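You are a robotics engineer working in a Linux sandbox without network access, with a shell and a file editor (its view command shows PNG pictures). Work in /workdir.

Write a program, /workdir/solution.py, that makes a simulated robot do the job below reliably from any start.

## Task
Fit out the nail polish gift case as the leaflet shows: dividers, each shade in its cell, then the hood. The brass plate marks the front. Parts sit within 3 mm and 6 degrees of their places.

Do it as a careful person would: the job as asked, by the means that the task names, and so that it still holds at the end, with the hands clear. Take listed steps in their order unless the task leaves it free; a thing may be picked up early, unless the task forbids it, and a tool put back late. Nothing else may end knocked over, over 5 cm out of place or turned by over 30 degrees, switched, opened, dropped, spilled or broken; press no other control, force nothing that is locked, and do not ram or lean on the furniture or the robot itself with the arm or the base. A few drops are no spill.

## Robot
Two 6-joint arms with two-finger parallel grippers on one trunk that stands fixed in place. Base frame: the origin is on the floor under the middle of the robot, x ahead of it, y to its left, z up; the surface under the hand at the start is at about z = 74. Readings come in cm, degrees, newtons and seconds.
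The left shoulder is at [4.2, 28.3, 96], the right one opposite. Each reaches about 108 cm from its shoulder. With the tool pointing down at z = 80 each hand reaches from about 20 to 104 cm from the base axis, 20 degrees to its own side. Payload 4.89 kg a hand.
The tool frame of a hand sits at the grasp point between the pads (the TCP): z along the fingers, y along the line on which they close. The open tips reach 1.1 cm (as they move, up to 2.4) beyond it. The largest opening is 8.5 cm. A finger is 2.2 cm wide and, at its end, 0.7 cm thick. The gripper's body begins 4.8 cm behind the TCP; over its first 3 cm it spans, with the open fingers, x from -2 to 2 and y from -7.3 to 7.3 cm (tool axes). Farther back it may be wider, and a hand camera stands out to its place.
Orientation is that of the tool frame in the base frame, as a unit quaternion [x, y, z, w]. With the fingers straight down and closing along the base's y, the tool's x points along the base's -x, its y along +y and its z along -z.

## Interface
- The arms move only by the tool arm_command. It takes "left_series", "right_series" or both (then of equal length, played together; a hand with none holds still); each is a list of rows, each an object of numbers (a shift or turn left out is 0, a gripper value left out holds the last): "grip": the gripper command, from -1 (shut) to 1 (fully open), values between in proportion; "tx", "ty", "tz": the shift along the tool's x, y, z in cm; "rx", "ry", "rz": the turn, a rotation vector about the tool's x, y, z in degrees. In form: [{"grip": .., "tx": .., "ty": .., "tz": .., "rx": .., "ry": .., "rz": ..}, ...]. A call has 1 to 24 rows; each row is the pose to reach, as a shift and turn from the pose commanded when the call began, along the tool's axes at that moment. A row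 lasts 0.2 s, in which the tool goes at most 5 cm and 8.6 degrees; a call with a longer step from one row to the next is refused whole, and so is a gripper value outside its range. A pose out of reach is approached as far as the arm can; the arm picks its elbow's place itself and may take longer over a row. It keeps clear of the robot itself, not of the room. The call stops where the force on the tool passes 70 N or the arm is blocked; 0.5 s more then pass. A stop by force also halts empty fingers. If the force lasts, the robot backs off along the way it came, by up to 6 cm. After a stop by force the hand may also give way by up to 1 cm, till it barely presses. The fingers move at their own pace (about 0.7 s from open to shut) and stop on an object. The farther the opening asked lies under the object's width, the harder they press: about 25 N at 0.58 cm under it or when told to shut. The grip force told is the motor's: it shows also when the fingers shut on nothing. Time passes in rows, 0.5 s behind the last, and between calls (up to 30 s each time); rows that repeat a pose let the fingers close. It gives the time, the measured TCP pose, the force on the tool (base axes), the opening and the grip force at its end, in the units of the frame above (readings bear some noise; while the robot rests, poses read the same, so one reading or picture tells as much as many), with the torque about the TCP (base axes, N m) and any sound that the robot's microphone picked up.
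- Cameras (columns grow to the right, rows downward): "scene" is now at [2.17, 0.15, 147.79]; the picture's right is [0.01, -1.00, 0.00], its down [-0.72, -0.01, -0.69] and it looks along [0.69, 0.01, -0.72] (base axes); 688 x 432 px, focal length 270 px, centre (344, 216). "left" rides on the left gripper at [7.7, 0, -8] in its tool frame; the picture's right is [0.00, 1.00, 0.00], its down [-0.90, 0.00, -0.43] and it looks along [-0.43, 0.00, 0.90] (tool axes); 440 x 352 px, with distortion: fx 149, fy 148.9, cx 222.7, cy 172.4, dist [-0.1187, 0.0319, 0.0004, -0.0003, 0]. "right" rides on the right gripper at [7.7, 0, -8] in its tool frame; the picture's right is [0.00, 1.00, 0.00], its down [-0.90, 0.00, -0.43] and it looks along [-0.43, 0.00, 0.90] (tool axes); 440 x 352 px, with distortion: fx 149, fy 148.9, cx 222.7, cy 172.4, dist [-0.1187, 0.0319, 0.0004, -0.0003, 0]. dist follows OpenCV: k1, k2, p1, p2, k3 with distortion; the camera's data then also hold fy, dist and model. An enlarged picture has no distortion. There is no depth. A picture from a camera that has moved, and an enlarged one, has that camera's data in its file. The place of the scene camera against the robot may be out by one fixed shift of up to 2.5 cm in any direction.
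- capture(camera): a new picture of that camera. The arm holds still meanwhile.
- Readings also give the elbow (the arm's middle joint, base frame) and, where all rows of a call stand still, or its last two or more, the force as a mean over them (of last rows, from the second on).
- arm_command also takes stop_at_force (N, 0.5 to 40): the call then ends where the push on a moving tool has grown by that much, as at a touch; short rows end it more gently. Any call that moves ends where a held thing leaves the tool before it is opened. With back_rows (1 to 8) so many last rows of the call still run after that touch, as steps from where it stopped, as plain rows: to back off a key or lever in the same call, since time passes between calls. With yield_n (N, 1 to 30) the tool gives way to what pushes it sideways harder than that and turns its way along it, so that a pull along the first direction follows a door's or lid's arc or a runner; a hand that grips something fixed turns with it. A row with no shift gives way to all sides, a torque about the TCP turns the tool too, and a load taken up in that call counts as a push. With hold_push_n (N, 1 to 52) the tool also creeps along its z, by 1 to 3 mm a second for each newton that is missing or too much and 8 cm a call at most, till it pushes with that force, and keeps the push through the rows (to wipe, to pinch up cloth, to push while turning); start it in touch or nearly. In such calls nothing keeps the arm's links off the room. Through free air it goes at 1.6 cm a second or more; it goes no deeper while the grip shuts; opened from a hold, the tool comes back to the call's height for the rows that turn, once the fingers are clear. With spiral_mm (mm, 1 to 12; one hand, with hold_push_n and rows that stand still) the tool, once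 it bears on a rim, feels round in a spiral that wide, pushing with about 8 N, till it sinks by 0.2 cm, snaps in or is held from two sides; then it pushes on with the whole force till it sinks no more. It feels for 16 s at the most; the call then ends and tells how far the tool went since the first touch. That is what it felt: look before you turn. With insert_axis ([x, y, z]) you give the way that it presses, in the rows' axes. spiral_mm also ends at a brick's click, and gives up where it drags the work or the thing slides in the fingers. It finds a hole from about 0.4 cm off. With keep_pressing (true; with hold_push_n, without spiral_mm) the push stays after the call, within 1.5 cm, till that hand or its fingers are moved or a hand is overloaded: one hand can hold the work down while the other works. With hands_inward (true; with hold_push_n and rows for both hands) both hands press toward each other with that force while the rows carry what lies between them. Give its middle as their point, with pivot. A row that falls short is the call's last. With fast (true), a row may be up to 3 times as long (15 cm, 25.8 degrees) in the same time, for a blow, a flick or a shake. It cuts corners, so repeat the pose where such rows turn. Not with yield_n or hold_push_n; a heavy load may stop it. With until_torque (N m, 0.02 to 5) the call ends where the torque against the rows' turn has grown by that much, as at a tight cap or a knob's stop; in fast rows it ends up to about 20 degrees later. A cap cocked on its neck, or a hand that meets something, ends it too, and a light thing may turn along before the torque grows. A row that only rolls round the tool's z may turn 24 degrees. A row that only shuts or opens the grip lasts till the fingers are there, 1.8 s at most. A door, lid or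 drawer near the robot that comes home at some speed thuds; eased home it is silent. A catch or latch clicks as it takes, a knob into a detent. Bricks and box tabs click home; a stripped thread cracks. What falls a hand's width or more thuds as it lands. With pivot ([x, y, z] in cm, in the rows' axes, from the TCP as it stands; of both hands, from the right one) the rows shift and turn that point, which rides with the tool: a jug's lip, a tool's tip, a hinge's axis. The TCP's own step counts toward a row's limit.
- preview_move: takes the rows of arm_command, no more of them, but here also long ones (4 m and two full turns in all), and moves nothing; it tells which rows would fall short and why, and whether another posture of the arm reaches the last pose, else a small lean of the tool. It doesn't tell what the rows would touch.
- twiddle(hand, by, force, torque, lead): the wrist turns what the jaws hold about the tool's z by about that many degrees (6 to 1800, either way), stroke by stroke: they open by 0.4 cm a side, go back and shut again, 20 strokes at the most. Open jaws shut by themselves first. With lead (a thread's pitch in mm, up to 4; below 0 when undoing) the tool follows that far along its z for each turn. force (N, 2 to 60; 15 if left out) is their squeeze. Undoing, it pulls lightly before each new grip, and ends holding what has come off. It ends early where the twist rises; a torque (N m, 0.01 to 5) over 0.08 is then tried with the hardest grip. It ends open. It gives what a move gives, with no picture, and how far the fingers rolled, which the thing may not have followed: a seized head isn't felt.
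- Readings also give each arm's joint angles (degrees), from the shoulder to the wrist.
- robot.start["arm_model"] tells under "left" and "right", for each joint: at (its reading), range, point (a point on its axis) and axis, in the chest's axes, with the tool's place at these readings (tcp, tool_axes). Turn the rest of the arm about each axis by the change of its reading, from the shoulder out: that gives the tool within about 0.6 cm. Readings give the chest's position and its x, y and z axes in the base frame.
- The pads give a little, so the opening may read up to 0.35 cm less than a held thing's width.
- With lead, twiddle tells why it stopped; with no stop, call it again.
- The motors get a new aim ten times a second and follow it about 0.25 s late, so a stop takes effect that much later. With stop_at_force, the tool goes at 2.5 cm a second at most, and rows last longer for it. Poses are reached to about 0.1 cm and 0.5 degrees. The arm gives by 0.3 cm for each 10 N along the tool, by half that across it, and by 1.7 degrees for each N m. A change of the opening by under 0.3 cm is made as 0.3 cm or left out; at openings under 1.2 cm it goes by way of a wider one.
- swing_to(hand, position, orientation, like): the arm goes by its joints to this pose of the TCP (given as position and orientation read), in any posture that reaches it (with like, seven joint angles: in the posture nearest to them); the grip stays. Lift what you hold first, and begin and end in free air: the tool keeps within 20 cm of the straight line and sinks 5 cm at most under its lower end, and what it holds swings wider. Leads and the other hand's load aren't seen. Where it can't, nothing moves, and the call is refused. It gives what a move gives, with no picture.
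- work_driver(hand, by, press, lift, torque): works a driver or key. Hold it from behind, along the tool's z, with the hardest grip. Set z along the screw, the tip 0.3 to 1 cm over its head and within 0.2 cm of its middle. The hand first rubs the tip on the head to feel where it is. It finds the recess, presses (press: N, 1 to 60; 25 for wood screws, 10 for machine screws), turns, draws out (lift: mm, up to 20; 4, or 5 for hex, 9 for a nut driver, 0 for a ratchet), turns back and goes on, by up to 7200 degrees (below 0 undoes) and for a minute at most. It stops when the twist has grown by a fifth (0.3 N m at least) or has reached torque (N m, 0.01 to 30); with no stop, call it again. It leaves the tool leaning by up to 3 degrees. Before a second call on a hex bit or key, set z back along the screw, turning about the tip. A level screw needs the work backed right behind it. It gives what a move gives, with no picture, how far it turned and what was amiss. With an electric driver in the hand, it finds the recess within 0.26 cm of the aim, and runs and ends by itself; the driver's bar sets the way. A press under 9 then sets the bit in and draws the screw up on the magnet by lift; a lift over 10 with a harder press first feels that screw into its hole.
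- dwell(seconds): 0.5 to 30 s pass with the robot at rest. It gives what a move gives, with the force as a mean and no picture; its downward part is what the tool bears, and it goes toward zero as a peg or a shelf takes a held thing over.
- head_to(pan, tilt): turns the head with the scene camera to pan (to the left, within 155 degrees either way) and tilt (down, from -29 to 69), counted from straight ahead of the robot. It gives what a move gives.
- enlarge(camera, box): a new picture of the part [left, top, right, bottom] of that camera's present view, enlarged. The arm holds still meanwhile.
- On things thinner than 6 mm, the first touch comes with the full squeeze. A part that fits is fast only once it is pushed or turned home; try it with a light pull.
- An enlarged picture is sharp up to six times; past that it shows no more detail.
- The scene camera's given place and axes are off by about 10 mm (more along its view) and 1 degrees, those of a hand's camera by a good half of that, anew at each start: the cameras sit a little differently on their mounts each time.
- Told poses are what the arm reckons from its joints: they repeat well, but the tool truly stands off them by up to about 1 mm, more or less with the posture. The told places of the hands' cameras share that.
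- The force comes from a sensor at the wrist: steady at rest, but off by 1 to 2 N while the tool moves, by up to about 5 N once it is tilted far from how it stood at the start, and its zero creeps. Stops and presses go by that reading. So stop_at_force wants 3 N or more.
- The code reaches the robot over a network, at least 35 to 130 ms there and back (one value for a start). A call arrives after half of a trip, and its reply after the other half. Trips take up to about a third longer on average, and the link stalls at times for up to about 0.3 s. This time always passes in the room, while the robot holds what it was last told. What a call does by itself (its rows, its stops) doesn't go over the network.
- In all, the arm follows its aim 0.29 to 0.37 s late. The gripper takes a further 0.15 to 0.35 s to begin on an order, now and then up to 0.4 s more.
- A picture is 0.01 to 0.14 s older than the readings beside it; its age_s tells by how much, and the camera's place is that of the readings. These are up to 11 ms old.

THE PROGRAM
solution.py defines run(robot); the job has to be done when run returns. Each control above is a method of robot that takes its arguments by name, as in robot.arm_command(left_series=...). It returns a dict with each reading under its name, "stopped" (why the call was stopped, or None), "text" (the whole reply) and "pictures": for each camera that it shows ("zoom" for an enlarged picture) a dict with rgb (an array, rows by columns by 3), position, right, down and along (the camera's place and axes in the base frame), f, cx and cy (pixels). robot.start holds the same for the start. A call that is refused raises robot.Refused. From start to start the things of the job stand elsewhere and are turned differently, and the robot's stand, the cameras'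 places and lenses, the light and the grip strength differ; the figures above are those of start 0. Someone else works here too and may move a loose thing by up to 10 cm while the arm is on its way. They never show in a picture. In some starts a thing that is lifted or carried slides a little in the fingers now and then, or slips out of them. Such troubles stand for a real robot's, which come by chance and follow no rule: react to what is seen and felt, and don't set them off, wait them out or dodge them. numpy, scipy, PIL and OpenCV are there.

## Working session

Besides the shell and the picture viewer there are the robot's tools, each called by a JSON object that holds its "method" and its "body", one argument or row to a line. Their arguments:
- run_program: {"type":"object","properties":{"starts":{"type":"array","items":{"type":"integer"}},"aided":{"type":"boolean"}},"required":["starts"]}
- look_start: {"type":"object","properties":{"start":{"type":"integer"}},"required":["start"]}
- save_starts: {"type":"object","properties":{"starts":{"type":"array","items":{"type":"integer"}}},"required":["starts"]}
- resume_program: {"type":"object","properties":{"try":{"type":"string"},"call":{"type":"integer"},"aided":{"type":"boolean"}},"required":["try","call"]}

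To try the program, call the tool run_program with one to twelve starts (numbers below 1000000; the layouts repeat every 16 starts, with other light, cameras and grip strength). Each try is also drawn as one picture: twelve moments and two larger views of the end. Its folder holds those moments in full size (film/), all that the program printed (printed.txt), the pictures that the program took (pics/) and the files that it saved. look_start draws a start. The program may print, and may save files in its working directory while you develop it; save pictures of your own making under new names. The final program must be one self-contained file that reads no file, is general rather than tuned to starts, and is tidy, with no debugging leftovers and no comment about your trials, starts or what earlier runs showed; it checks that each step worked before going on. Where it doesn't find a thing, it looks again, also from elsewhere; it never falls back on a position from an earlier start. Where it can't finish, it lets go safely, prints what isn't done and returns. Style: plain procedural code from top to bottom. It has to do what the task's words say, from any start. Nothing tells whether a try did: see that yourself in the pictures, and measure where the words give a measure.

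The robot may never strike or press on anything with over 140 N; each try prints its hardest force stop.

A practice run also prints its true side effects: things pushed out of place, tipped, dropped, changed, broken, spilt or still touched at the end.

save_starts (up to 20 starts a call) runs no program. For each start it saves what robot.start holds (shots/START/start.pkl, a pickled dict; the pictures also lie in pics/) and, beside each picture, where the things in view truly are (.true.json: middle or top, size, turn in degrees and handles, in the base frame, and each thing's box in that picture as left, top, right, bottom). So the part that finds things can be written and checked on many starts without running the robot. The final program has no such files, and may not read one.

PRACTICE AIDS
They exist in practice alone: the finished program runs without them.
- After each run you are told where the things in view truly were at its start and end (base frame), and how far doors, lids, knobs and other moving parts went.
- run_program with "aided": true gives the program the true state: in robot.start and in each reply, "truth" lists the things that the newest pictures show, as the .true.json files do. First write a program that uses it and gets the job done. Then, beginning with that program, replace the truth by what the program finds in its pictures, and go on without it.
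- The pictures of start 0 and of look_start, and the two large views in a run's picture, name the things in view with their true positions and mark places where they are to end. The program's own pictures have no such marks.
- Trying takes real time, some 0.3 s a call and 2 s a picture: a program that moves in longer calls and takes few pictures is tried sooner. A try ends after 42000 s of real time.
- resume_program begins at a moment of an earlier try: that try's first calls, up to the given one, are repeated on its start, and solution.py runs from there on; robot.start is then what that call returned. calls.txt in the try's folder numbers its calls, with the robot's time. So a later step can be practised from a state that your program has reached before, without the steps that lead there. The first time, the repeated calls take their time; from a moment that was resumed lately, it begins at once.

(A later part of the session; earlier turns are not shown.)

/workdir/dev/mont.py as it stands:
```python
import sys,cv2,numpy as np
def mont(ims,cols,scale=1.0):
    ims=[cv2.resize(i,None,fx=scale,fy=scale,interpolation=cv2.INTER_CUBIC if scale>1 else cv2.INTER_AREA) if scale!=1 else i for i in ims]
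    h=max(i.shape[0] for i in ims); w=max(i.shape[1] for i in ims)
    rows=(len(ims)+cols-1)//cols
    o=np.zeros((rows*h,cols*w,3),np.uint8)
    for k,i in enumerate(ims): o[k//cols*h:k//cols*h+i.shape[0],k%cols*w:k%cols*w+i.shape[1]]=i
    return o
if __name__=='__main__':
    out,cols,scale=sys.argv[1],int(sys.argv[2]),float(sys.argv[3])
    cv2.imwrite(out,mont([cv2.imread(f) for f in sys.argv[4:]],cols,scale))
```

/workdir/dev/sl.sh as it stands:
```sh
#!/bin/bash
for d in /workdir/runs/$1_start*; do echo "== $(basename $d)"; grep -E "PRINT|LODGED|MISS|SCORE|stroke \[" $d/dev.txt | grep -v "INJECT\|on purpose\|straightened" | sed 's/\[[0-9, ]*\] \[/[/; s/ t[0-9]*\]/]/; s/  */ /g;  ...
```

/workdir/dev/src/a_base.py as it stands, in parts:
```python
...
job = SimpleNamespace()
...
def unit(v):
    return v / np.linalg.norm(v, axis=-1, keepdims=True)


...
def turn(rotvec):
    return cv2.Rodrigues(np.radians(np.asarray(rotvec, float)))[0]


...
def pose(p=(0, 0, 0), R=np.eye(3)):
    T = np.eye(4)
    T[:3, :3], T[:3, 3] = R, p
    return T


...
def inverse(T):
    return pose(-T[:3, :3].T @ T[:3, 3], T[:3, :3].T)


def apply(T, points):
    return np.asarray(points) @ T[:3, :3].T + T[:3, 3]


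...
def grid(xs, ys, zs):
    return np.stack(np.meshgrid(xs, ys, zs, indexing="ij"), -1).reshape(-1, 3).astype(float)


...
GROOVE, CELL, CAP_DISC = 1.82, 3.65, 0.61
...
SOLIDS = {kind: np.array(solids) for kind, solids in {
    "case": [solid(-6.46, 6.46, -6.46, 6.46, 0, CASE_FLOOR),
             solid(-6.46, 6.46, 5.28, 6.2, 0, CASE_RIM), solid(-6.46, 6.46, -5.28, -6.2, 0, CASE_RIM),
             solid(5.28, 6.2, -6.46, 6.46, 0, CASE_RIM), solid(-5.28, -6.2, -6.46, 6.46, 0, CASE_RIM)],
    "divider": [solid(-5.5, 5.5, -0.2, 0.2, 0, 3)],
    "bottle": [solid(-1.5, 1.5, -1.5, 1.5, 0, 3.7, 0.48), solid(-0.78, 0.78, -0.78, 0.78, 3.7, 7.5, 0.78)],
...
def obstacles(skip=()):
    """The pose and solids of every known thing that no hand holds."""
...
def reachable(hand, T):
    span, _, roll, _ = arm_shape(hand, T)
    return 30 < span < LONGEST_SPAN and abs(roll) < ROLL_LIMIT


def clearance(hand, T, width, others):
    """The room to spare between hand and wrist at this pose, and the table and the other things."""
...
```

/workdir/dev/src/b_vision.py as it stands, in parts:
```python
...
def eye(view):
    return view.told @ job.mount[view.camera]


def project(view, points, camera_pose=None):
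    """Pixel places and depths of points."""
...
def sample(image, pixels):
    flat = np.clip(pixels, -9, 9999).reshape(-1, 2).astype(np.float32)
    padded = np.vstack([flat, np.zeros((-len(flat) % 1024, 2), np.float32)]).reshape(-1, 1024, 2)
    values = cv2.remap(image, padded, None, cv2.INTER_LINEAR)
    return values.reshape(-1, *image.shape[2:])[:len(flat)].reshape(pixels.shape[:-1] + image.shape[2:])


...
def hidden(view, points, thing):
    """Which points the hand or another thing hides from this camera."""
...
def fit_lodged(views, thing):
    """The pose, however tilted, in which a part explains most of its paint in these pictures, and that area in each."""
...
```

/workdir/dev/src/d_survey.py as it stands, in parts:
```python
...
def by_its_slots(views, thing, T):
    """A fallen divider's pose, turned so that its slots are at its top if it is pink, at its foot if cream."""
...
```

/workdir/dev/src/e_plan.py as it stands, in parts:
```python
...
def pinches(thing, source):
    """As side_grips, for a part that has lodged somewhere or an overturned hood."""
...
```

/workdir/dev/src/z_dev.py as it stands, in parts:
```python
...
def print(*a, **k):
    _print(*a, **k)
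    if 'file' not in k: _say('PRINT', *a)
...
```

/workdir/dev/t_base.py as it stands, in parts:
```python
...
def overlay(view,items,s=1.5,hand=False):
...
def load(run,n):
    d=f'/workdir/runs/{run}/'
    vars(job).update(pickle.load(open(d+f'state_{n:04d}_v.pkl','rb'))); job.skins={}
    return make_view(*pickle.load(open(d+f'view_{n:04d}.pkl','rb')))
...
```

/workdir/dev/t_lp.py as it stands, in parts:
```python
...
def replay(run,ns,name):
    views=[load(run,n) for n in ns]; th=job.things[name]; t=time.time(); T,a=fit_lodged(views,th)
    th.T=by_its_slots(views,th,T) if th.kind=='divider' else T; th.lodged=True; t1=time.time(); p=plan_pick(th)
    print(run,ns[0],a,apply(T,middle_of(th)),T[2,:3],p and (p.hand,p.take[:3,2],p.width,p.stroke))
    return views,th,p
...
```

```bash
cd /workdir/dev; cat src/f_job.py; cat src/z_dev.py; cat x_case.py
```

```text
# ------------------------------------------------------------------ taking a part

LOOK_BACK, LAST_LOOK = 6.0, 3.2
CASE_ON_TABLE = np.array([2, 2, 0.06, 0.1, 0.1, 20])


def holding(thing):
    return opening(thing.hand) > 0.12


def approach(thing):
    """Bring a hand over the thing and measure it from there; gives the plan for taking it."""
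    plan = thing.plan = plan_pick(thing)
    for _ in range(4):
        if plan:
            hand = plan.hand
            set_opening(hand, plan.wide)
            travel(hand, backed(plan.take, LOOK_BACK))
        else:
            hand = "left" if thing.T[1, 3] > 0 else "right"
            hover_over(hand, thing.T[:3, 3])
        if not (thing.lodged or sight(hand, thing) or find_lodged(thing, thing.T[:3, 3])):
            thing.not_at.append(thing.T)
            thing.T = None
            raise Setback("it is not where it was")
        plan = thing.plan = plan_pick(thing)
        if not plan:
            raise Setback("no hand can take it from where it is")
        look = aloft(hand, backed(plan.take, LOOK_BACK))
        if plan.hand == hand and distance_between(tool(hand), look) < 2.5 and angle_between(tool(hand), look) < 20:
            set_opening(hand, plan.wide)
            return plan
    raise Setback("no grip suits it")


def case_in_place(hand):
    """Measure the case from where the hand is; gives the picture, or None if the case has moved."""
    before = job.case.T
    view = sight(hand, job.case, CASE_ON_TABLE)
    if not view:
        locate(job.case)
    return view if distance_between(job.case.T, before) < 1 and angle_between(job.case.T, before) < 5 else None


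def close_on(hand, thing, width, wide, leeway=0.3):
    """Shut the fingers on the thing that stands between them, which centres it; gives the grip."""
    grip = inverse(pose_of(thing)) @ tool(hand)
    command(hand, [{"grip": -1.0}])
    if not -0.2 - 0.06 * width < opening(hand) - width < leeway:
        set_opening(hand, wide)
        raise Setback("the fingers did not shut on it")
    pads = apply(grip, [0, 0, fingertip(opening(hand)) - PAD])
    if thing.kind == "divider" and width < 1:
        return upright(0, -pads[1], 0) @ nudged(grip, pose(pads), [0, 0, 0, 0, 0, -wrap(yaw_of(grip), 180)])
    shift = (middle_of(thing) - pads) @ grip[:3, 1]
    return pose(shift * grip[:3, 1]) @ grip if abs(shift) < (wide - width) / 2 else grip


def slide_clear(thing, plan):
    hand = plan.hand
    if plan.press:
        failed = not feel(hand, raised(plan.take, -1.0), 3, 0.2)
        shares = np.clip(np.arange(-0.3, np.linalg.norm(plan.stroke) + 0.9, 0.3) / np.linalg.norm(plan.stroke), 0, 1)
        failed = failed or follow(hand, between(hand, tool(hand), pose(plan.stroke) @ tool(hand), shares), hold_push_n=4)
    else:
        lower(hand, plan.take, 0.3)
        failed = feel(hand, pose(plan.stroke) @ plan.take, 4, 0.3)
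    move(hand, pose(0.6 * UP - 0.4 * unit(plan.stroke)) @ tool(hand))
    if failed:
        raise Setback("it cannot be slid clear")
    thing.T = pose(plan.shift) @ thing.T


def pick(thing):
    """Lift a part; one that has fallen where the fingers have no room is only slid clear."""
    plan = approach(thing)
    hand = plan.hand
    if thing is job.hood and not thing.astray and distance_between(plan.put @ inverse(plan.grip), job.case.T @ thing.home) < 1:
        # The hood's glass will veil the case, so the case is measured now, from where the hand will be.
        travel(hand, raised(plan.put, HOLDS["hood"].hover))
        if not case_in_place(hand):
            raise Setback("the case has moved")
        travel(hand, backed(plan.take, LOOK_BACK))
    lower(hand, backed(plan.take, LAST_LOOK))
    before = thing.T
    if not (thing.lodged or sight(hand, thing)) or distance_between(thing.T, before) > 0.6 or angle_between(thing.T, before) > 25:
        raise Setback("it has moved")
    if thing.kind == "divider" and not thing.failed:
        align_rack(thing)
    if plan.stroke is not None:
        slide_clear(thing, plan)
        return
    take = plan.take if plan.lying else thing.T @ plan.grip
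    move(hand, backed(take, LAST_LOOK - 0.3))
    if plan.lying:
        # The tips feel for the table, then leave room for how much further they reach when shut.
        further = fingertip(plan.width) - fingertip(plan.wide)
        feel(hand, backed(take, -0.55 - further), 4, 0.2)
        move(hand, backed(tool(hand), further + 0.05))
    else:
        lower(hand, take, 0.4)
    thing.hand, thing.grip, thing.lying = hand, close_on(hand, thing, plan.width, plan.wide), plan.lying
    thing.lodged = False
    move(hand, raised(tool(hand), 1.0), raised(tool(hand), HOLDS[thing.kind].lift), stride=1.5)


def hand_over(thing):
    """Pass a thing that is held as it lay to the other hand, which takes it by its top, if the hands can meet."""
    giver, taker, hold = thing.hand, other(thing.hand), HOLDS[thing.kind]
    wide = opening(giver) + 1.4
    place = meeting(giver, thing, thing.grip, wide)
    if not place:
        return
    T, grip = place
    travel(giver, T @ thing.grip)
    set_opening(taker, PASSING_WIDTH)
    job.parked[taker] = False
    cross(taker, backed(T @ grip, 8))
    if not holding(thing):
        raise Setback("it has slipped out of the fingers")
    lower(taker, pose_of(thing) @ grip, 0.4)
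    try:
        thing.hand, thing.grip, thing.lying = taker, close_on(taker, thing, hold.width, PASSING_WIDTH, 1.0), False
        set_opening(giver, wide)
    finally:
        move(other(thing.hand), backed(tool(other(thing.hand)), 8), stride=1.5)


# ------------------------------------------------------------------ placing a part

# Shifts, in units of the play, with which a part that meets the rim of its seat is tried again.
PECKS = ((0, 0), (0, 1), (0, -1), (1, 0), (-1, 0), (0, 0), (1, 1), (-1, -1), (1, -1), (-1, 1))


def let_go(thing):
    hand, hold, thing.T = thing.hand, HOLDS[thing.kind], pose_of(thing)
    set_opening(hand, opening(hand) + hold.ajar - hold.width)
    thing.hand, thing.lying = None, False
    cross(hand, tool(hand))


def set_down(thing):
    """Put the held thing on a bare place of the table, or else back where it was taken."""
    hand, stance = thing.hand, np.eye(4)
    if thing.lying:
        stance = pose(-np.r_[apply(thing.T, middle_of(thing))[:2], corners(thing, thing.T)[:, 2].min()]) @ thing.T
    goals = (choose_turn(thing, spot, stance) for spot in free_spots(thing))
    goal = next((goal for goal in goals if goal is not None), thing.T)
    job.blocked.append(goal)
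    travel(hand, goal @ thing.grip)
    lower(hand, raised(goal @ thing.grip, HOLDS[thing.kind].lift))
    if not feel(hand, raised(goal @ thing.grip, -1.5), 5, 0.25) or not holding(thing):
        raise Setback("it did not come down on the table")
    if (pose_of(thing) - goal)[2, 3] > HOLDS[thing.kind].slack + 0.8:
        raise Setback("something is in the way where it was to stand")
    job.blocked.pop()
    let_go(thing)
    thing.T = goal


def shades_show(view):
    """Whether caps show their shades where they should, through the hood; fingers and glare hide some of them."""
    bottles = [part for part in job.parts if part.kind == "bottle" and part.paint != "white"]
    colours = sample(view.rgb, project(view, np.array([apply(pose_of(part), 7.46 * UP) for part in bottles]))[0])
    hue, saturation, _ = cv2.cvtColor(colours[None], cv2.COLOR_RGB2HSV)[0].T
    return np.sum((np.abs(wrap(hue - [PAINTS[part.paint][0] for part in bottles])) < 22) & (saturation > 0.15)) >= 3


def measure_divider(thing, view):
    """Learn how a held divider lies across the fingers; how far it reaches out is known from taking it."""
    T = view.tool @ inverse(thing.grip)
    share, seen = refine(view, thing, T, 0.25, [0.1, 0.03, 1e-3, 1e-3, 1e-3, 0.15], T)
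    off = inverse(T) @ seen
    if share > ENOUGH["divider"] and abs(off[1, 3]) < 0.12:
        thing.grip = inverse(upright(0, off[1, 3], 0, yaw_of(off))) @ thing.grip


def measure_hood(view):
    """Learn how far the hood has turned about its round knob in the fingers."""
    T = view.tool @ inverse(job.hood.grip)
    share, seen = best_fit(refine(view, job.hood, T @ upright(0, 0, 0, yaw), 0.4, [0.04, 0.04, 0.1, 0.2, 0.2, 4], T)
                           for yaw in (0, -5, 5))
    if share > 0.45:
        job.hood.grip = upright(0, 0, 0, -yaw_of(inverse(T) @ seen)) @ job.hood.grip


def check_below(thing):
    """Make sure that the thing is still in the fingers, and the case still under it."""
    if not holding(thing):
        raise Setback("it has slipped out of the fingers")
    if thing is job.hood:
        view = close_view(thing.hand, corners(job.case), 4.0)
        if not shades_show(view):
            set_down(thing)
            raise Setback("the case has moved")
        measure_hood(view)
        return
    view = case_in_place(thing.hand)
    if not view:
        raise Setback("the case has moved")
    if thing.kind == "divider":
        measure_divider(thing, view)


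def press_home(thing, seat):
    """Line the thing up over its seat and lower it by touch; tells whether it has come to rest in it."""
    hand, hold = thing.hand, HOLDS[thing.kind]
    aim = job.case.T @ seat @ upright(*(hold.play[:2] * PECKS[thing.misses % len(PECKS)]), hold.hover)
    settle(hand, aim @ thing.grip, inverse(thing.grip), 0.45 * hold.play)
    touched = (feel(hand, raised(tool(hand), hold.rim - 0.4 - hold.hover), 5, 0.1)
               or feel(hand, raised(tool(hand), -hold.rim - 0.4), 6, 0.2))
    short = (inverse(job.case.T @ seat) @ pose_of(thing))[2, 3]
    if touched and holding(thing) and -0.4 < short < hold.slack:
        return True
    move(hand, raised(tool(hand), hold.hover - short), stride=1.0)
    return False


def seen_in_seat(hand, thing):
    """Look whether the thing has stayed in its seat now that the fingers are off it; gives how far it is turned."""
    T = pose_of(thing)
    if thing.kind == "bottle":
        # Only from straight above are all its sides equally sharp.
        camera = tool(hand) @ CAMERA_PLACE @ job.mount[hand]
        cross(hand, pose((T - camera)[:3, 3] * (1 - UP)) @ tool(hand))
    view = close_view(hand, corners(thing), 2.0)
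    share, seen = refine(view, KNOB if thing is job.hood else thing, T, 0.5)
    if share < 0.2 or distance_between(seen, T) > 0.45:
        thing.seat = None
        raise Setback("it does not show in its seat")
    plumb = np.linalg.norm((eye(view) - T)[:2, 3]) < 2
    return yaw_of(inverse(T) @ seen) if plumb and share > ENOUGH[thing.kind] else 0.0


def straighten(hand, bottle, twist):
    """Take a seated bottle by its cap again and undo the twist that it got in the fingers."""
    twisted = pose_of(bottle) @ upright(0, 0, 0, twist) @ bottle.grip
    travel(hand, twisted)
    lower(hand, twisted, 0.4)
    command(hand, [{"grip": -1.0}])
    feel(hand, pose_of(bottle) @ bottle.grip, 6, 0.2)
    set_opening(hand, HOLDS["bottle"].ajar)
    cross(hand, tool(hand))


def insert(thing):
    """Put the held part into its seat; if this grip cannot bring it there, set it down to be taken anew."""
    hand, hold = thing.hand, HOLDS[thing.kind]
    goal = choose_turn(thing, job.case.T @ thing.home)
    if goal is None:
        set_down(thing)
        return
    seat = inverse(job.case.T) @ goal
    travel(hand, goal @ thing.grip)
    check_below(thing)
    for height in sorted({hold.lift, hold.hover}, reverse=True):
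        lower(hand, raised(job.case.T @ seat @ thing.grip, height))
    for _ in range(5):
        check_below(thing)
        if press_home(thing, seat):
            let_go(thing)
            thing.seat = seat
            for _ in range(2):
                twist = seen_in_seat(hand, thing)
                if thing.kind != "bottle" or abs(twist) < 3:
                    break
                straighten(hand, thing, twist)
            return
        thing.misses += 1
    set_down(thing)
    raise Setback("it does not go into its seat")


# ------------------------------------------------------------------ the job

def leaflet_steps():
    """The leaflet's steps, each with the parts that go in during it."""
    return [
        [add_thing(side + " pink divider", "divider", "rose", upright(0, y, CASE_FLOOR))
         for side, y in (("back", GROOVE), ("front", -GROOVE))],
        [add_thing(side + " cream divider", "divider", "cream", upright(x, 0, CASE_FLOOR, 90))
         for side, x in (("left", -GROOVE), ("right", GROOVE))],
        [add_thing(SHADES[row][column] + " polish", "bottle", SHADES[row][column], upright(CELL * (column - 1), CELL * (1 - row), CASE_FLOOR))
         for row in range(3) for column in (2, 1, 0)],
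        [add_thing("hood", "hood", "brass", upright(0, 0, CASE_LEDGE))],
    ]


def prepare(robot):
    start = robot.start
    job.robot, job.reading, job.things, job.skins = robot, dict(start), {}, {}
    job.table, job.heights, job.blocked = 74.0, {}, []
    job.shoulder = {hand: np.add(start["chest position"], start["arm_model"][hand]["point"][0]) for hand in HANDS}
    job.parked = dict.fromkeys(HANDS, False)
    job.mount = {camera: np.eye(4) for camera in (*HANDS, "scene")}
    job.lens = {hand: lens(start["pictures"][hand], hand) for hand in HANDS}
    job.case = add_thing("case", "case", "wood")
    job.leaflet = add_thing("leaflet", "leaflet", "paper")
    job.rack = add_thing("rack", "rack", "beech")
    job.steps = leaflet_steps()
    job.parts = [part for step in job.steps for part in step]
    job.hood = job.things["hood"]
    call("head_to", pan=-4, tilt=44)
    job.lens["scene"] = lens(call("capture", camera="scene")["pictures"]["scene"], "scene")


def attempt(what, step, *arguments):
    """Try a step once; tells whether it worked, and notes a part that has left the fingers."""
    try:
        step(*arguments)
        return True
    except Setback as setback:
        print(f"{what}: {setback}")
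    for part in job.parts:
        if part.hand and not holding(part):
            carried = part is job.hood or np.linalg.norm((pose_of(part) - part.T)[:2, 3]) > 6
            part.T, part.hand, part.lying, part.astray = None if carried else part.T, None, False, True
    return False


def persist(what, tries, step, *arguments):
    return any(attempt(what, step, *arguments) for _ in range(tries))


def advance(thing):
    """Take a part one stage nearer to its seat."""
    if thing.hand and thing.astray:
        if thing.lying:
            hand_over(thing)
        set_down(thing)
    elif thing.hand:
        insert(thing)
    else:
        if thing.T is None or (thing.lodged and not find_lodged(thing, apply(thing.T, middle_of(thing)))):
            locate(thing)
        pick(thing)


def fit_part(thing):
    """Work on a part until it is in its seat or has given trouble several times, and leave the hands free."""
    setbacks = 0
    for _ in range(16):
        if thing.seat is not None or setbacks == 4:
            break
        if not attempt(thing.name, advance, thing):
            setbacks += 1
            thing.failed += [thing.plan] if thing.plan else []
            thing.plan = None
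            if setbacks == 2 and not thing.hand:
                attempt("looking round", look_round)
    for _ in range(4):
        if thing.hand:
            attempt(thing.name, set_down, thing)


def do_step(parts):
    """Fit the parts of one step; one that gives trouble is tried again after the others. Tells whether all are in."""
    for part in parts * 3:
        fit_part(part)
        if part.lodged:
            fit_part(part)
        if part.hand or part.lodged:
            return False
    return all(part.seat is not None for part in parts)


def run(robot):
    prepare(robot)
    if persist("looking over the table", 4, get_bearings):
        for parts in job.steps:
            if not do_step(parts):
                break
    for hand in HANDS:
        if not job.parked[hand]:
            persist("drawing back", 3, park, hand)
    left = [part.name for part in job.parts if part.seat is None]
    print("Not done: " + ", ".join(left) if left else "The gift case is fitted out.")


# ---- DEV TAIL
import pickle, time, traceback
np.set_printoptions(suppress=True, precision=2, linewidth=170)
_D = SimpleNamespace(n=0, log=open('dev.txt', 'w'), truth={}, calls=0, stop=None)
def _say(*a):
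    print(f"[{_D.calls} t{job.reading['time_s']:.0f}]", *a, file=_D.log, flush=True)
def _p(T):
    return 'None' if T is None else f"{T[:3,3]} yaw {yaw_of(T):.2f} tilt {np.degrees(np.arccos(min(1,abs(T[2,2])))):.2f}"
class _R:
    def __init__(s, r): s.r = r; s.start = r.start; s.Refused = r.Refused
    def __getattr__(s, k):
        def f(**kw):
            o = getattr(s.r, k)(**kw); _D.calls += 1
            if o.get('stopped'): _say('   STOP', k, o['stopped'][:100], [o.get(h + '_wrist_force') for h in HANDS if h + '_series' in kw])
            for l in o.get('text', '').split('\n'):
                if any(w in l for w in ('sound', 'heard', 'thud', 'click', 'spiral', 'short')) and 'truth' not in l: _say('   TEXT', l[:150])
            if o.get('truth') and k in ('enlarge', 'capture'):
                _D.now = list(o['truth']); job.reading.update(o)
                held = [x for x in job.things.values() if x.hand]; ts = list(o['truth'])
                for x in held:
                    mine = [t for t in ts if x.kind in t['name'] and (x.kind != 'bottle' or x.paint in t['name'])]
                    mid = np.array([0, 0, {'divider': 1.5, 'bottle': 3.73, 'hood': 4.4}[x.kind]]); P = pose_of(x)
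                    if mine:
                        t = min(mine, key=lambda t: np.linalg.norm(apply(P, mid) - t['centre'])); ts.remove(t)
                        _D.held = t['centre'] - apply(P, mid)
                        _say('   TRUE held', t['name'], 'true-est', _D.held, 'dyaw', round(wrap(t['yaw'] - yaw_of(P), 90), 1), 'tilt', t['tilt'])
                for t in ts:
                    c = np.array(t['centre']); prev = _D.truth.setdefault(t['name'], [])
                    if prev and min(np.linalg.norm(c - q) for q in prev) > 0.15: _say('   TRUE moved', t['name'], c, t['yaw'], t['tilt'], 'from', prev[-1])
                    if not prev or min(np.linalg.norm(c - q) for q in prev) > 0.15: prev.append(c)
            return o
        return f
def _rel(o, thing):
    t = [t for t in getattr(_D, 'now', []) if t['name'] == 'gift case']
    if t and thing.hand and hasattr(_D, 'held'):
        e = _D.held - (np.array(t[0]['centre']) - apply(job.case.T, [0, 0, 1.6]))
        _say('  REL', thing.kind, thing.hand, 'tool-frame', *np.round(turn(-yaw_of(tool(thing.hand)) * UP) @ e, 3), 'tilt', round(np.degrees(np.arcsin(tool(thing.hand)[2, 0]))))
def _overlay(view, thing, T):
    im = np.clip(view.rgb[:, :, ::-1] * 150, 0, 255).astype(np.uint8).copy()
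    m = edge_marks(view, thing, T, 0.08)
    for p in project(view, apply(T, outline(view, thing, T)[0]))[0]: cv2.circle(im, tuple(np.round(p * 16).astype(int)), 12, (255, 255, 0), -1, cv2.LINE_AA, 4)
    for p in (m.pixels if m else []): cv2.circle(im, tuple(np.round(p * 16).astype(int)), 12, (0, 0, 255), -1, cv2.LINE_AA, 4)
    return im
def _wrap(name, after=None, before=None):
    f = globals()[name]
    def g(*a, **k):
        if before: before(*a, **k)
        o = f(*a, **k)
        if after: after(o, *a, **k)
        return o
    globals()[name] = g
def _state(tag):
    d = {k: v for k, v in vars(job).items() if k not in ('robot', 'skins', 'reading')}
    d['reading'] = {k: v for k, v in job.reading.items() if k != 'pictures'}
    d['truth'] = getattr(_D, 'now', None)
    pickle.dump(d, open(f'state_{_D.calls:04d}_{tag}.pkl', 'wb'))
def _mv(view, picture, camera):
    view.n = _D.calls
    pickle.dump((picture, camera), open(f'view_{_D.calls:04d}.pkl', 'wb')); _state('v')
def _ref(o, view, thing, T, window, *a, **k):
    if (window != 0.7 or o[0] > 0.5) and not fallen(T): _say('     refine', getattr(thing, 'name', thing.kind), f'v{view.n} w{window} share {o[0]:.2f}', _p(o[1]), 'shift', (o[1] - T)[:3, 3], round(wrap(yaw_of(o[1]) - yaw_of(T)), 2))
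    _D.view = view
def _shot(view, thing, tag=''):
    cv2.imwrite(f'o_{view.n:04d}_{thing.kind}{tag}.jpg', _overlay(view, thing, pose_of(thing)))
_wrap('make_view', _mv); _wrap('refine', _ref)
_wrap('best_spot', lambda o, view, thing, stance, *a: (view.camera != 'scene' or o[0] > 0.15) and _say('     scan', stance, thing.paint, f'v{view.n} {o[0]:.2f}', _p(o[1])))
_wrap('sight', lambda o, hand, thing, *a: (_say('  sight', hand, thing.name, bool(o), _p(thing.T)), o and _shot(o, thing)))
_wrap('measure_divider', lambda o, thing, view: (_say('  grip foot in tool', inverse(thing.grip)[:3, 3], 'w', view.width), _shot(view, thing, '_held')))
_wrap('adjust_mount', lambda o, cam, *a: _say('MOUNT', cam, job.mount[cam][:3, 3], rotvec(job.mount[cam][:3, :3]), np.array(o), 'case', _p(job.case.T)))
_wrap('align_rack', lambda o, *a: _say('  rack', _p(job.rack.T)))
_wrap('look_round', lambda o, *a: _say('ROUND', '; '.join(f"{t.name} {t.T[:2,3].round(1)}" for t in job.parts if t.T is not None and t.seat is None)))
_wrap('survey', lambda o, *a: _say('SURVEY', '; '.join(f"{t.name} {None if t.T is None else t.T[:2,3].round(1)}" for t in job.parts + [job.rack])))
_wrap('turn_to_front', lambda o, *a: _say('FRONT', _p(job.case.T)))
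_wrap('plan_pick', lambda o, thing, *a: o and _say('  plan', thing.name, o.hand, _p(o.take), 'cost', round(o.cost, 2), 'w', round(o.width, 2), 'stroke', o.stroke))
_wrap('feel', lambda o, hand, T, *a: o and _say('  touch', round(distance_between(T, tool(hand)), 2), job.reading[hand + '_wrist_force'], _p(tool(hand))))
_wrap('settle', lambda o, hand, T, foot, play: _say('  settled', (inverse(T @ foot) @ tool(hand) @ foot)[:3, 3], round(yaw_of(inverse(T @ foot) @ tool(hand) @ foot), 2)))
_wrap('fit_fallen', lambda o, view, thing, T: _say('     fallen', f'v{view.n} {o[0]:.2f}', apply(o[1], middle_of(thing)), o[1][2, :3]))
_wrap('fit_hood', lambda o, view, *a: _say('     hood', f'v{view.n} {o[0]:.2f}', apply(o[1], middle_of(job.hood)), o[1][2, :3]))
def _fl(o, views, thing):
    t = [t for t in getattr(_D, 'now', []) if thing.kind in t['name'] and t['name'].startswith({'rose': 'pink'}.get(thing.paint, thing.paint))]
    m = apply(o[0], middle_of(thing)); t = min(t, key=lambda t: np.linalg.norm(m - t['centre'])) if t else dict(centre=m * 0, tilt=0)
    _say('LODGED', thing.name, [v.n for v in views], o[1], m, 'err', round(np.linalg.norm(m - t['centre']), 2), 'tilt', round(np.degrees(np.arccos(o[0][2, 2]))), t['tilt'])
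_wrap('fit_lodged', _fl)
_wrap('hand_over', lambda o, thing: _say('PASSED', thing.name, _p(pose_of(thing)), [job.reading[h + '_wrist_force'] for h in HANDS]))
_wrap('close_on', lambda o, hand, thing, *a: _say('  closed', opening(hand), job.reading[hand + '_gripper_force'], job.reading[hand + '_wrist_force']))
_wrap('check_below', _rel)
_wrap('shades_show', lambda o, view: _say('  shades', o))
_wrap('press_home', lambda o, thing, seat: _say('HOME' if o else 'MISS', thing.name, (inverse(job.case.T @ seat) @ pose_of(thing))[:3, 3]))
def _tw(thing):
    t = [t for t in getattr(_D, 'now', []) if thing.kind == 'bottle' and t['name'].startswith(thing.paint + ' polish')]
    return round(wrap(t[0]['yaw'] - yaw_of(pose_of(thing)), 90), 2) if t else None
_wrap('seen_in_seat', lambda o, hand, thing: (_say('SEAT', thing.name, round(o, 2), 'true', _tw(thing)), _shot(_D.view, thing, '_seat')))
_wrap('straighten', lambda o, hand, thing, twist: _say('PRINT straightened', thing.name, twist))
_wrap('set_down', lambda o, thing: _say('DOWN', thing.name, _p(thing.T)))
_wrap('advance', None, lambda thing, *a: (_state('part'), _say('BEGIN', thing.name, thing.hand)))
_print = print
def print(*a, **k):
    _print(*a, **k)
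    if 'file' not in k: _say('PRINT', *a)
_run = run
def run(robot):
    try: _run(_R(robot))
    except Exception: print(traceback.format_exc()[-700:])
    ts = robot.capture(camera='scene').get('truth')
    if ts:
        c = [t for t in ts if t['name'] == 'gift case'][0]; C = upright(*c['centre'][:2], 74, c['yaw']); out = []
        for p in job.parts:
            mine = [t for t in ts if p.kind in t['name'] and (p.kind == 'hood' or t['name'].startswith({'rose': 'pink'}.get(p.paint, p.paint)))]
            goal = apply(C @ p.home, [0, 0, {'divider': 1.5, 'bottle': 3.73, 'hood': 4.4}[p.kind]])
            if not mine: out.append((0, 0, p.name + '?')); continue
            t = min(mine, key=lambda t: np.linalg.norm(goal - t['centre']))
            out.append((round(float(np.linalg.norm(goal - t['centre'])), 2), round(abs(wrap(t['yaw'] - c['yaw'], 90))) + t['tilt'], p.name))
        _say('SCORE', max(out), max(out, key=lambda o: o[1]), [o[2] for o in out if o[2][-1] == '?'])

# ---- DEV INJECTION: drop parts onto the case on purpose
_rng = None
_done = {}
_ins0 = insert
def insert(thing):
    global _rng
    if _rng is None: _rng = np.random.default_rng(int(abs(job.case.T[0, 3]) * 1000) + SEED)
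    if not WANT(thing) or _done.get(thing.name, 0) >= TIMES: return _ins0(thing)
    _done[thing.name] = _done.get(thing.name, 0) + 1; h = thing.hand
    for _ in range(50):
        T = upright(*(job.case.T[:2, 3] + _rng.uniform(-4.5, 4.5, 2)), job.table, _rng.uniform(0, 360)) @ pose(R=turn([*_rng.normal(size=2) * 4, 0])) @ thing.grip
        if reachable(h, raised(T, 12)): break
    travel(h, T); _say('PRINT INJECT', thing.name)
    command(h, [{'grip': 0.0}]); call('dwell', seconds=1.0); command(h, [{'grip': -1.0}])
    raise Setback('dropped on purpose')
_do0 = do_step
def do_step(parts):
    return parts[0].kind not in STOP and _do0(parts)
```

```bash
cd /workdir/dev; cat t_base.py; cat t_lp.py; ./sl.sh 035 40; ls ../runs/035_start62 | grep part | tail -5;  ls ../runs/035_start66 | grep part | tail -5
```

```text
import sys,pickle,time
sys.path.insert(0,'/workdir/dev')
from mont import mont
import glob
src=''.join(open(f).read() for f in sorted(glob.glob('/workdir/dev/src/[a-y]_*.py')))
exec(compile(src,'sol','exec'))
np.set_printoptions(suppress=True,linewidth=170,precision=2)
def overlay(view,items,s=1.5,hand=False):
    im=np.clip(view.rgb[:,:,::-1]*150,0,255).astype(np.uint8); im=cv2.resize(im,None,fx=s,fy=s,interpolation=cv2.INTER_CUBIC)
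    def dot(p,c):
        if abs(p).max()<5000: cv2.circle(im,tuple(np.round(((p+.5)*s-.5)*16).astype(int)),14,c,-1,cv2.LINE_AA,4)
    for th,T in items:
        m=edge_marks(view,th,T,0.1)
        for p in project(view,apply(T,outline(view,th,T)[0]))[0]: dot(p,(255,255,0))
        if m:
            for p in m.pixels: dot(p,(0,0,255))
    if hand:
        for b in hand_solids(view.width)[:-2]:
            uv=project(view,apply(view.tool,b[:3]+grid(*[np.linspace(-1,1,5)]*3)*b[3:6]))[0]
            h=cv2.convexHull(np.clip(uv*s,-3000,3000).astype(np.int32)); cv2.polylines(im,[h],True,(0,255,0),1)
    return im
def load(run,n):
    d=f'/workdir/runs/{run}/'
    vars(job).update(pickle.load(open(d+f'state_{n:04d}_v.pkl','rb'))); job.skins={}
    return make_view(*pickle.load(open(d+f'view_{n:04d}.pkl','rb')))
def raw(run,n):
    return pickle.load(open(f'/workdir/runs/{run}/view_{n:04d}.pkl','rb'))[0]['rgb'][:,:,::-1].copy()
exec(open('t_base.py').read())
def state(run,n):
    vars(job).update(pickle.load(open(sorted(glob.glob(f'/workdir/runs/{run}/state_*_part.pkl'))[n],'rb'))); job.skins={}
def replay(run,ns,name):
    views=[load(run,n) for n in ns]; th=job.things[name]; t=time.time(); T,a=fit_lodged(views,th)
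    th.T=by_its_slots(views,th,T) if th.kind=='divider' else T; th.lodged=True; t1=time.time(); p=plan_pick(th)
    print(run,ns[0],a,apply(T,middle_of(th)),T[2,:3],p and (p.hand,p.take[:3,2],p.width,p.stroke))
    return views,th,p
if __name__=='__main__':
    import re
    for run in sys.argv[1:]:
        t=open(f'/workdir/runs/{run}/dev.txt').read()
        for name,ns in re.findall(r'LODGED (.*?) (\[[\d, ]*\])',t)[:5]: replay(run,eval(ns),name)
== 035_start62
[69] LODGED back pink divider [30.59 32.12 28.81 31.67] [63.94 -8.21 76.4 ] err 0.12 tilt 90 82
[136] LODGED front pink divider [23.05 10. 22.52 18.21] [64.87 -7.73 76.11] err 0.12 tilt 30 27
[137] PRINT front pink divider: no hand can take it from where it is
[149] LODGED front pink divider [17.06 23.46 23.22 5.68] [64.88 -7.78 76.24] err 0.25 tilt 27 27
[150] PRINT front pink divider: no hand can take it from where it is
[159] LODGED front pink divider [16.75 22.58 24.5 6.16] [64.94 -7.81 76.24] err 0.26 tilt 152 27
[160] PRINT front pink divider: no hand can take it from where it is
[169] LODGED front pink divider [17.37 22.63 24.37 3.77] [64.64 -7.77 76.09] err 0.28 tilt 153 27
[170] PRINT front pink divider: no hand can take it from where it is
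[179] LODGED front pink divider [ 5.5 23.74 15.62 17.79] [65.04 -7.72 76.07] err 0.16 tilt 151 27
[180] PRINT front pink divider: no hand can take it from where it is
[192] LODGED front pink divider [17.44 22.96 25.59 4.8 ] [65. -7.78 76.21] err 0.24 tilt 151 27
[193] PRINT front pink divider: no hand can take it from where it is
[202] LODGED front pink divider [16.71 20.59 22.39 4.94] [64.75 -7.79 76.1 ] err 0.2 tilt 152 27
[203] PRINT front pink divider: no hand can take it from where it is
[204] PRINT Not done: front pink divider, left cream divider, right cream divider, yellow polish, orange polish, red polish, green
[204] SCORE (40.72, 15, 'hood') (0.23, 54, 'front pink divider') []
== 035_start66
[71] LODGED back pink divider [32.44 27.44 29.18 32.55] [74.17 0.08 76.2 ] err 0.09 tilt 90 90
[152] LODGED front pink divider [30.18 19.21 29.58 29.78] [75.51 2.12 77.01] err 0.02 tilt 90 90
[161] PRINT front pink divider: the right hand was stopped: stopped in row 21 (right hand): the held thing left the tool; the comm
[173] LODGED front pink divider [0.51 0. 0. 0. ] [53.3 11.53 74.78] err 3.37 tilt 20 90
[191] PRINT front pink divider: it has slipped out of the fingers
[200] LODGED front pink divider [25.95 0. 19.44 0.88] [59.95 0.21 74.33] err 0.14 tilt 93 90
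[271] LODGED left cream divider [25.29 28.63 23.54 23.48] [76.57 -0.46 77.07] err 0.08 tilt 129 50
[272] PRINT left cream divider: no hand can take it from where it is
[284] LODGED left cream divider [23.73 26.87 27.27 26.7 ] [76.6 -0.47 77.15] err 0.09 tilt 131 50
[285] PRINT left cream divider: no hand can take it from where it is
[293] LODGED left cream divider [17.66 29.56 19.67 24.11] [76.55 -0.44 77.02] err 0.1 tilt 51 50
[295] PRINT left cream divider: no hand can take it from where it is
[303] LODGED left cream divider [14.39 29.67 21.95 24.2 ] [76.55 -0.41 77.01] err 0.1 tilt 130 50
[304] PRINT left cream divider: no hand can take it from where it is
[313] LODGED left cream divider [25.45 25.38 27.83 25.29] [76.61 -0.45 77.1 ] err 0.05 tilt 130 50
[314] PRINT left cream divider: no hand can take it from where it is
[326] LODGED left cream divider [18.65 29.64 17.55 24.58] [76.56 -0.44 77.02] err 0.1 tilt 52 50
[328] PRINT left cream divider: no hand can take it from where it is
[337] LODGED left cream divider [25.51 25.27 25.81 25.9 ] [76.59 -0.41 77.08] err 0.03 tilt 130 50
[338] PRINT left cream divider: no hand can take it from where it is
[339] PRINT Not done: left cream divider, right cream divider, yellow polish, orange polish, red polish, green polish, white polis
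[339] SCORE (37.59, 3, 'purple polish') (1.92, 65, 'left cream divider') []
state_0150_part.pkl
state_0160_part.pkl
state_0170_part.pkl
state_0184_part.pkl
state_0193_part.pkl
state_0285_part.pkl
state_0295_part.pkl
state_0304_part.pkl
state_0318_part.pkl
state_0328_part.pkl
```

```bash
cd /workdir/dev; cat > t.py <<'E'
exec(open('t_lp.py').read().split("if __name__")[0])
import re
ims=[]
for run,k in (('035_start62',2),('035_start66',5)):
    t=open(f'/workdir/runs/{run}/dev.txt').read()
    name,ns=re.findall(r'LODGED (.*?) (\[[\d, ]*\])',t)[k]
    views,th,p=replay(run,eval(ns),name)
    print(inverse(job.case.T)@th.T)
    ims+=[overlay(v,[(th,th.T)],1) for v in views]
    oth=obstacles(skip=[th]); res=[]
    for take,aw,w in pinches(th,th.T):
        res.append((min(clearance('right',take,x,oth) for x in (w,w+1.4)),min(clearance('right',take,x,oth) for x in (w,w+0.8)),clearance('right',take,w+1.4,[(th.T,SOLIDS['divider'])]),w,aw,reachable('right',take),reachable('left',take)))
    for r in sorted(res,key=lambda r:-r[1])[:6]: print(np.array(r))
cv2.imwrite('a.png',np.vstack([np.hstack([cv2.resize(i,(400,320)) for i in ims[:4]]),np.hstack([cv2.resize(i,(400,320)) for i in ims[4:]])]))
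E
OMP_NUM_THREADS=1 python3 t.py
```

```text
035_start62 143 [17.06 23.46 23.22  5.68] [64.88 -7.78 76.24] [ 0.02 -0.46  0.89] None
[[ 0.9   0.4   0.19 -0.42]
 [-0.44  0.79  0.42 -2.12]
 [ 0.02 -0.46  0.89  0.76]
 [ 0.    0.    0.    1.  ]]
[-0.27 -0.15  0.55  0.4   0.16  1.    1.  ]
[-0.27 -0.15  0.55  0.4   0.16  1.    1.  ]
[-0.27 -0.15  0.55  0.4   0.72  1.    1.  ]
[-0.27 -0.15  0.55  0.4   0.72  1.    1.  ]
[-0.32 -0.32  0.55  0.4   0.43  1.    1.  ]
[-0.32 -0.32  0.55  0.4   0.43  1.    1.  ]
035_start66 278 [23.73 26.87 27.27 26.7 ] [76.6  -0.47 77.15] [-0.2  -0.73 -0.66] None
[[-0.94  0.04  0.33 -0.93]
 [-0.26 -0.69 -0.68  0.15]
 [ 0.2  -0.73  0.66  2.26]
 [ 0.    0.    0.    1.  ]]
[-0.2  -0.13  0.55  0.4   3.17  0.    0.  ]
[-0.2  -0.13  0.55  0.4   3.17  0.    0.  ]
[-0.28 -0.22  0.55  3.    2.62  1.    1.  ]
[-0.28 -0.22  0.55  3.    2.62  1.    1.  ]
[-0.39 -0.31  0.55  3.    2.12  1.    1.  ]
[-0.39 -0.31  0.55  3.    2.12  1.    1.  ]
```

View /workdir/dev/a.png

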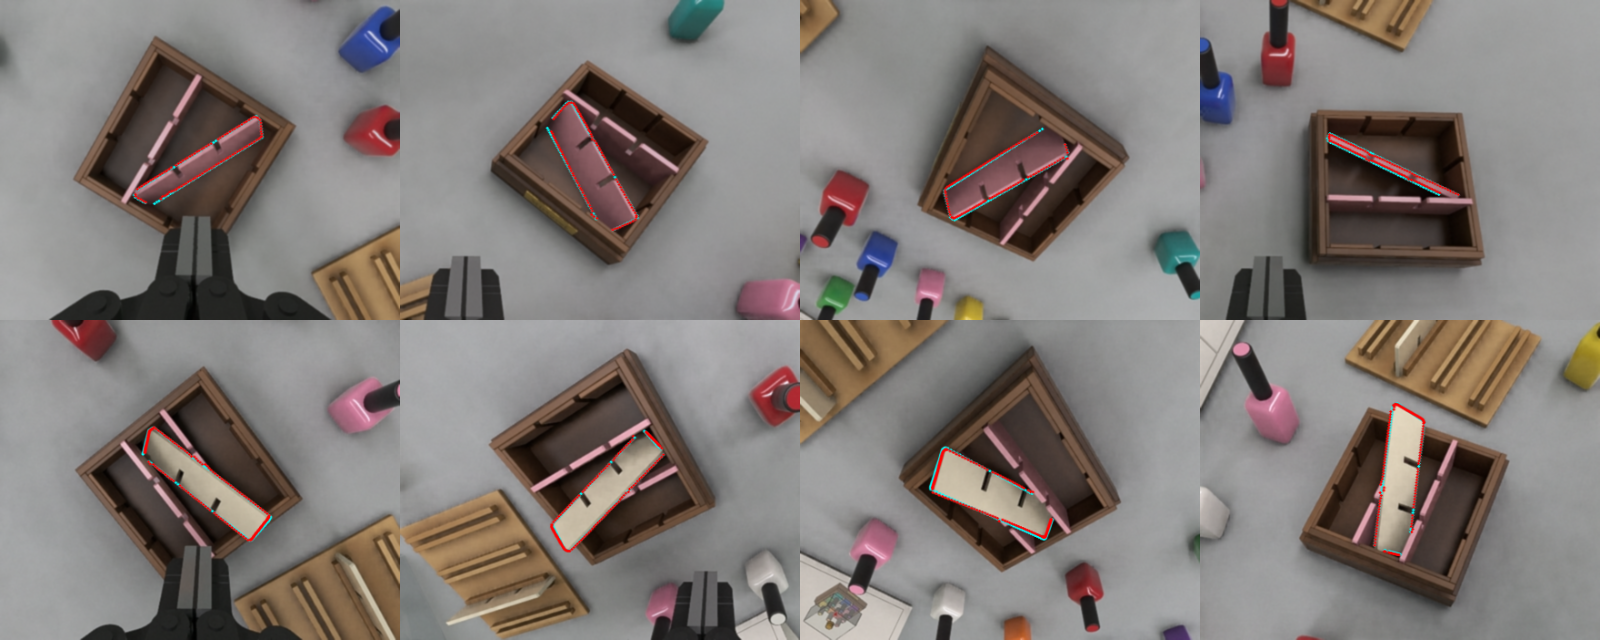

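```bash
cd /workdir/dev; cat > t.py <<'E'
exec(open('t_lp.py').read().split("if __name__")[0])
import re,os
def slot_score(views, thing, T):
    def notches(view, zs):
        camera = apply(inverse(T), eye(view)[:3, 3])
        xs = np.add.outer([-GROOVE, GROOVE], np.linspace(-0.4, 0.4, 9)).ravel()
        rows = [apply(T, grid(xs + aside, [0.2 * np.sign(camera[1])], zs)) for aside in (0, -0.45, 0.45)]
        slot, left, right = (sample(view.rgb, project(view, points)[0]) for points in rows)
        odd = np.minimum(np.linalg.norm(slot - left, axis=1), np.linalg.norm(slot - right, axis=1))
        return np.sum(odd * ~hidden(view, rows[0], thing)) * unit(camera)[1] ** 2
    return np.array([[notches(view, [2, 2.3, 2.6]), notches(view, [0.4, 0.7, 1])] for view in views])
if not os.path.exists('lodged.pkl'):
    out=[]
    for run in ('033_start62','034_start62','034_start66','035_start62','035_start66'):
        t=open(f'/workdir/runs/{run}/dev.txt').read()
        for name,ns in re.findall(r'LODGED (.*?) (\[[\d, ]*\])',t):
            views=[load(run,n) for n in eval(ns)]; T,a=fit_lodged(views,job.things[name])
            if np.median(a)>3: out.append((run,eval(ns),name,T))
    pickle.dump(out,open('lodged.pkl','wb'))
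for run,ns,name,T in pickle.load(open('lodged.pkl','rb')):
    views=[load(run,n) for n in ns]; th=job.things[name]
    s=slot_score(views,th,T).sum(0); old=by_its_slots(views,th,T)
    new=T if (s[0]>s[1])==(th.paint=='rose') else T@pose((0,0,3),turn([0,180,0]))
    print(run,ns[0],name,np.sort(s),new[:3,2],old[:3,2]@new[:3,2]>0)
E
OMP_NUM_THREADS=1 python3 t.py
```

```text
033_start62 65 back pink divider [  1.25 158.13] [ 0.94 -0.33  0.01] True
033_start62 143 front pink divider [ 3.4  63.66] [-1.    0.03  0.  ] True
033_start62 156 front pink divider [ 2.84 66.04] [-1.    0.02 -0.08] True
033_start62 165 front pink divider [ 2.23 61.08] [-1.    0.01 -0.  ] True
033_start62 174 front pink divider [ 2.84 65.43] [-1.    0.02 -0.05] True
033_start62 183 front pink divider [ 3.42 67.22] [-1.    0.02 -0.08] True
033_start62 196 front pink divider [ 3.3  70.63] [-1.    0.02 -0.09] True
033_start62 205 front pink divider [ 2.28 65.61] [-1.    0.02 -0.01] True
033_start62 214 front pink divider [ 2.92 66.89] [-1.    0.02 -0.02] True
033_start62 223 front pink divider [ 3.09 67.05] [-1.    0.02 -0.03] True
033_start62 236 front pink divider [ 2.94 63.92] [-1.    0.01 -0.01] True
033_start62 245 front pink divider [ 3.34 67.31] [-1.    0.02 -0.07] True
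034_start62 63 back pink divider [  2.82 117.41] [ 0.4   0.92 -0.  ] True
034_start62 143 front pink divider [  4.23 128.02] [-0.56  0.83 -0.  ] True
034_start62 156 front pink divider [  3.96 127.92] [-0.56  0.83 -0.  ] True
034_start62 165 front pink divider [  4.18 129.15] [-0.56  0.83  0.  ] True
034_start62 174 front pink divider [  3.93 127.32] [-0.56  0.83  0.01] True
034_start62 183 front pink divider [  4.   133.65] [-0.56  0.83 -0.01] True
034_start62 196 front pink divider [  3.94 129.1 ] [-0.56  0.83 -0.  ] True
034_start62 205 front pink divider [  3.96 129.88] [-0.57  0.82  0.  ] True
034_start62 214 front pink divider [  3.6  127.31] [-0.57  0.82  0.01] True
034_start62 223 front pink divider [  3.66 130.22] [-0.57  0.82 -0.01] True
034_start62 236 front pink divider [  3.76 127.89] [-0.56  0.83  0.  ] True
034_start62 245 front pink divider [  3.88 128.81] [-0.56  0.83  0.01] True
034_start66 65 back pink divider [  3.16 120.28] [-0.68 -0.73 -0.06] True
034_start66 80 back pink divider [  3.34 122.47] [-0.67 -0.73 -0.16] True
034_start66 92 back pink divider [  3.44 114.6 ] [-0.68 -0.73  0.11] True
034_start66 117 front pink divider [  1.46 114.1 ] [-0.89 -0.45 -0.  ] True
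034_start66 172 back pink divider [ 7.59 98.87] [-0.68 -0.73  0.  ] True
034_start66 184 back pink divider [  7.41 107.17] [-0.68 -0.73  0.02] True
034_start66 199 back pink divider [  6.73 104.56] [-0.68 -0.74  0.02] True
034_start66 211 back pink divider [  6.45 104.87] [-0.68 -0.73 -0.01] True
034_start66 223 back pink divider [  6.61 109.  ] [-0.68 -0.73 -0.12] True
034_start66 235 back pink divider [  6.25 103.35] [-0.68 -0.73 -0.  ] True
034_start66 250 back pink divider [  6.46 105.76] [-0.68 -0.73  0.01] True
034_start66 262 back pink divider [  5.51 107.67] [-0.69 -0.73  0.01] True
035_start62 63 back pink divider [  2.66 125.8 ] [-0.47 -0.88  0.01] True
035_start62 130 front pink divider [ 1.3  19.67] [-0.03  0.5   0.86] True
035_start62 143 front pink divider [ 1.23 20.99] [-0.03  0.46  0.89] True
035_start62 153 front pink divider [ 1.33 23.31] [-0.04  0.46  0.89] True
035_start62 163 front pink divider [ 1.34 20.93] [-0.03  0.46  0.89] True
035_start62 173 front pink divider [ 0.9  19.48] [-0.03  0.48  0.88] True
035_start62 186 front pink divider [ 1.5  25.28] [-0.    0.49  0.87] True
035_start62 196 front pink divider [ 1.42 22.99] [-0.06  0.47  0.88] True
035_start66 65 back pink divider [  2.8  130.84] [-0.98 -0.2   0.  ] True
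035_start66 146 front pink divider [ 3.06 83.27] [ 0.09 -1.    0.01] True
035_start66 194 front pink divider [ 1.41 38.74] [0.96 0.26 0.06] True
035_start66 265 left cream divider [ 1.62 77.61] [0.62 0.46 0.63] True
035_start66 278 left cream divider [ 1.59 79.03] [0.63 0.42 0.66] True
035_start66 287 left cream divider [ 1.58 58.64] [0.63 0.46 0.63] True
035_start66 297 left cream divider [ 1.28 61.86] [0.62 0.44 0.65] True
035_start66 307 left cream divider [ 1.55 80.19] [0.65 0.42 0.64] True
035_start66 320 left cream divider [ 1.52 60.64] [0.64 0.46 0.61] True
035_start66 331 left cream divider [ 1.63 77.06] [0.62 0.44 0.64] True
```

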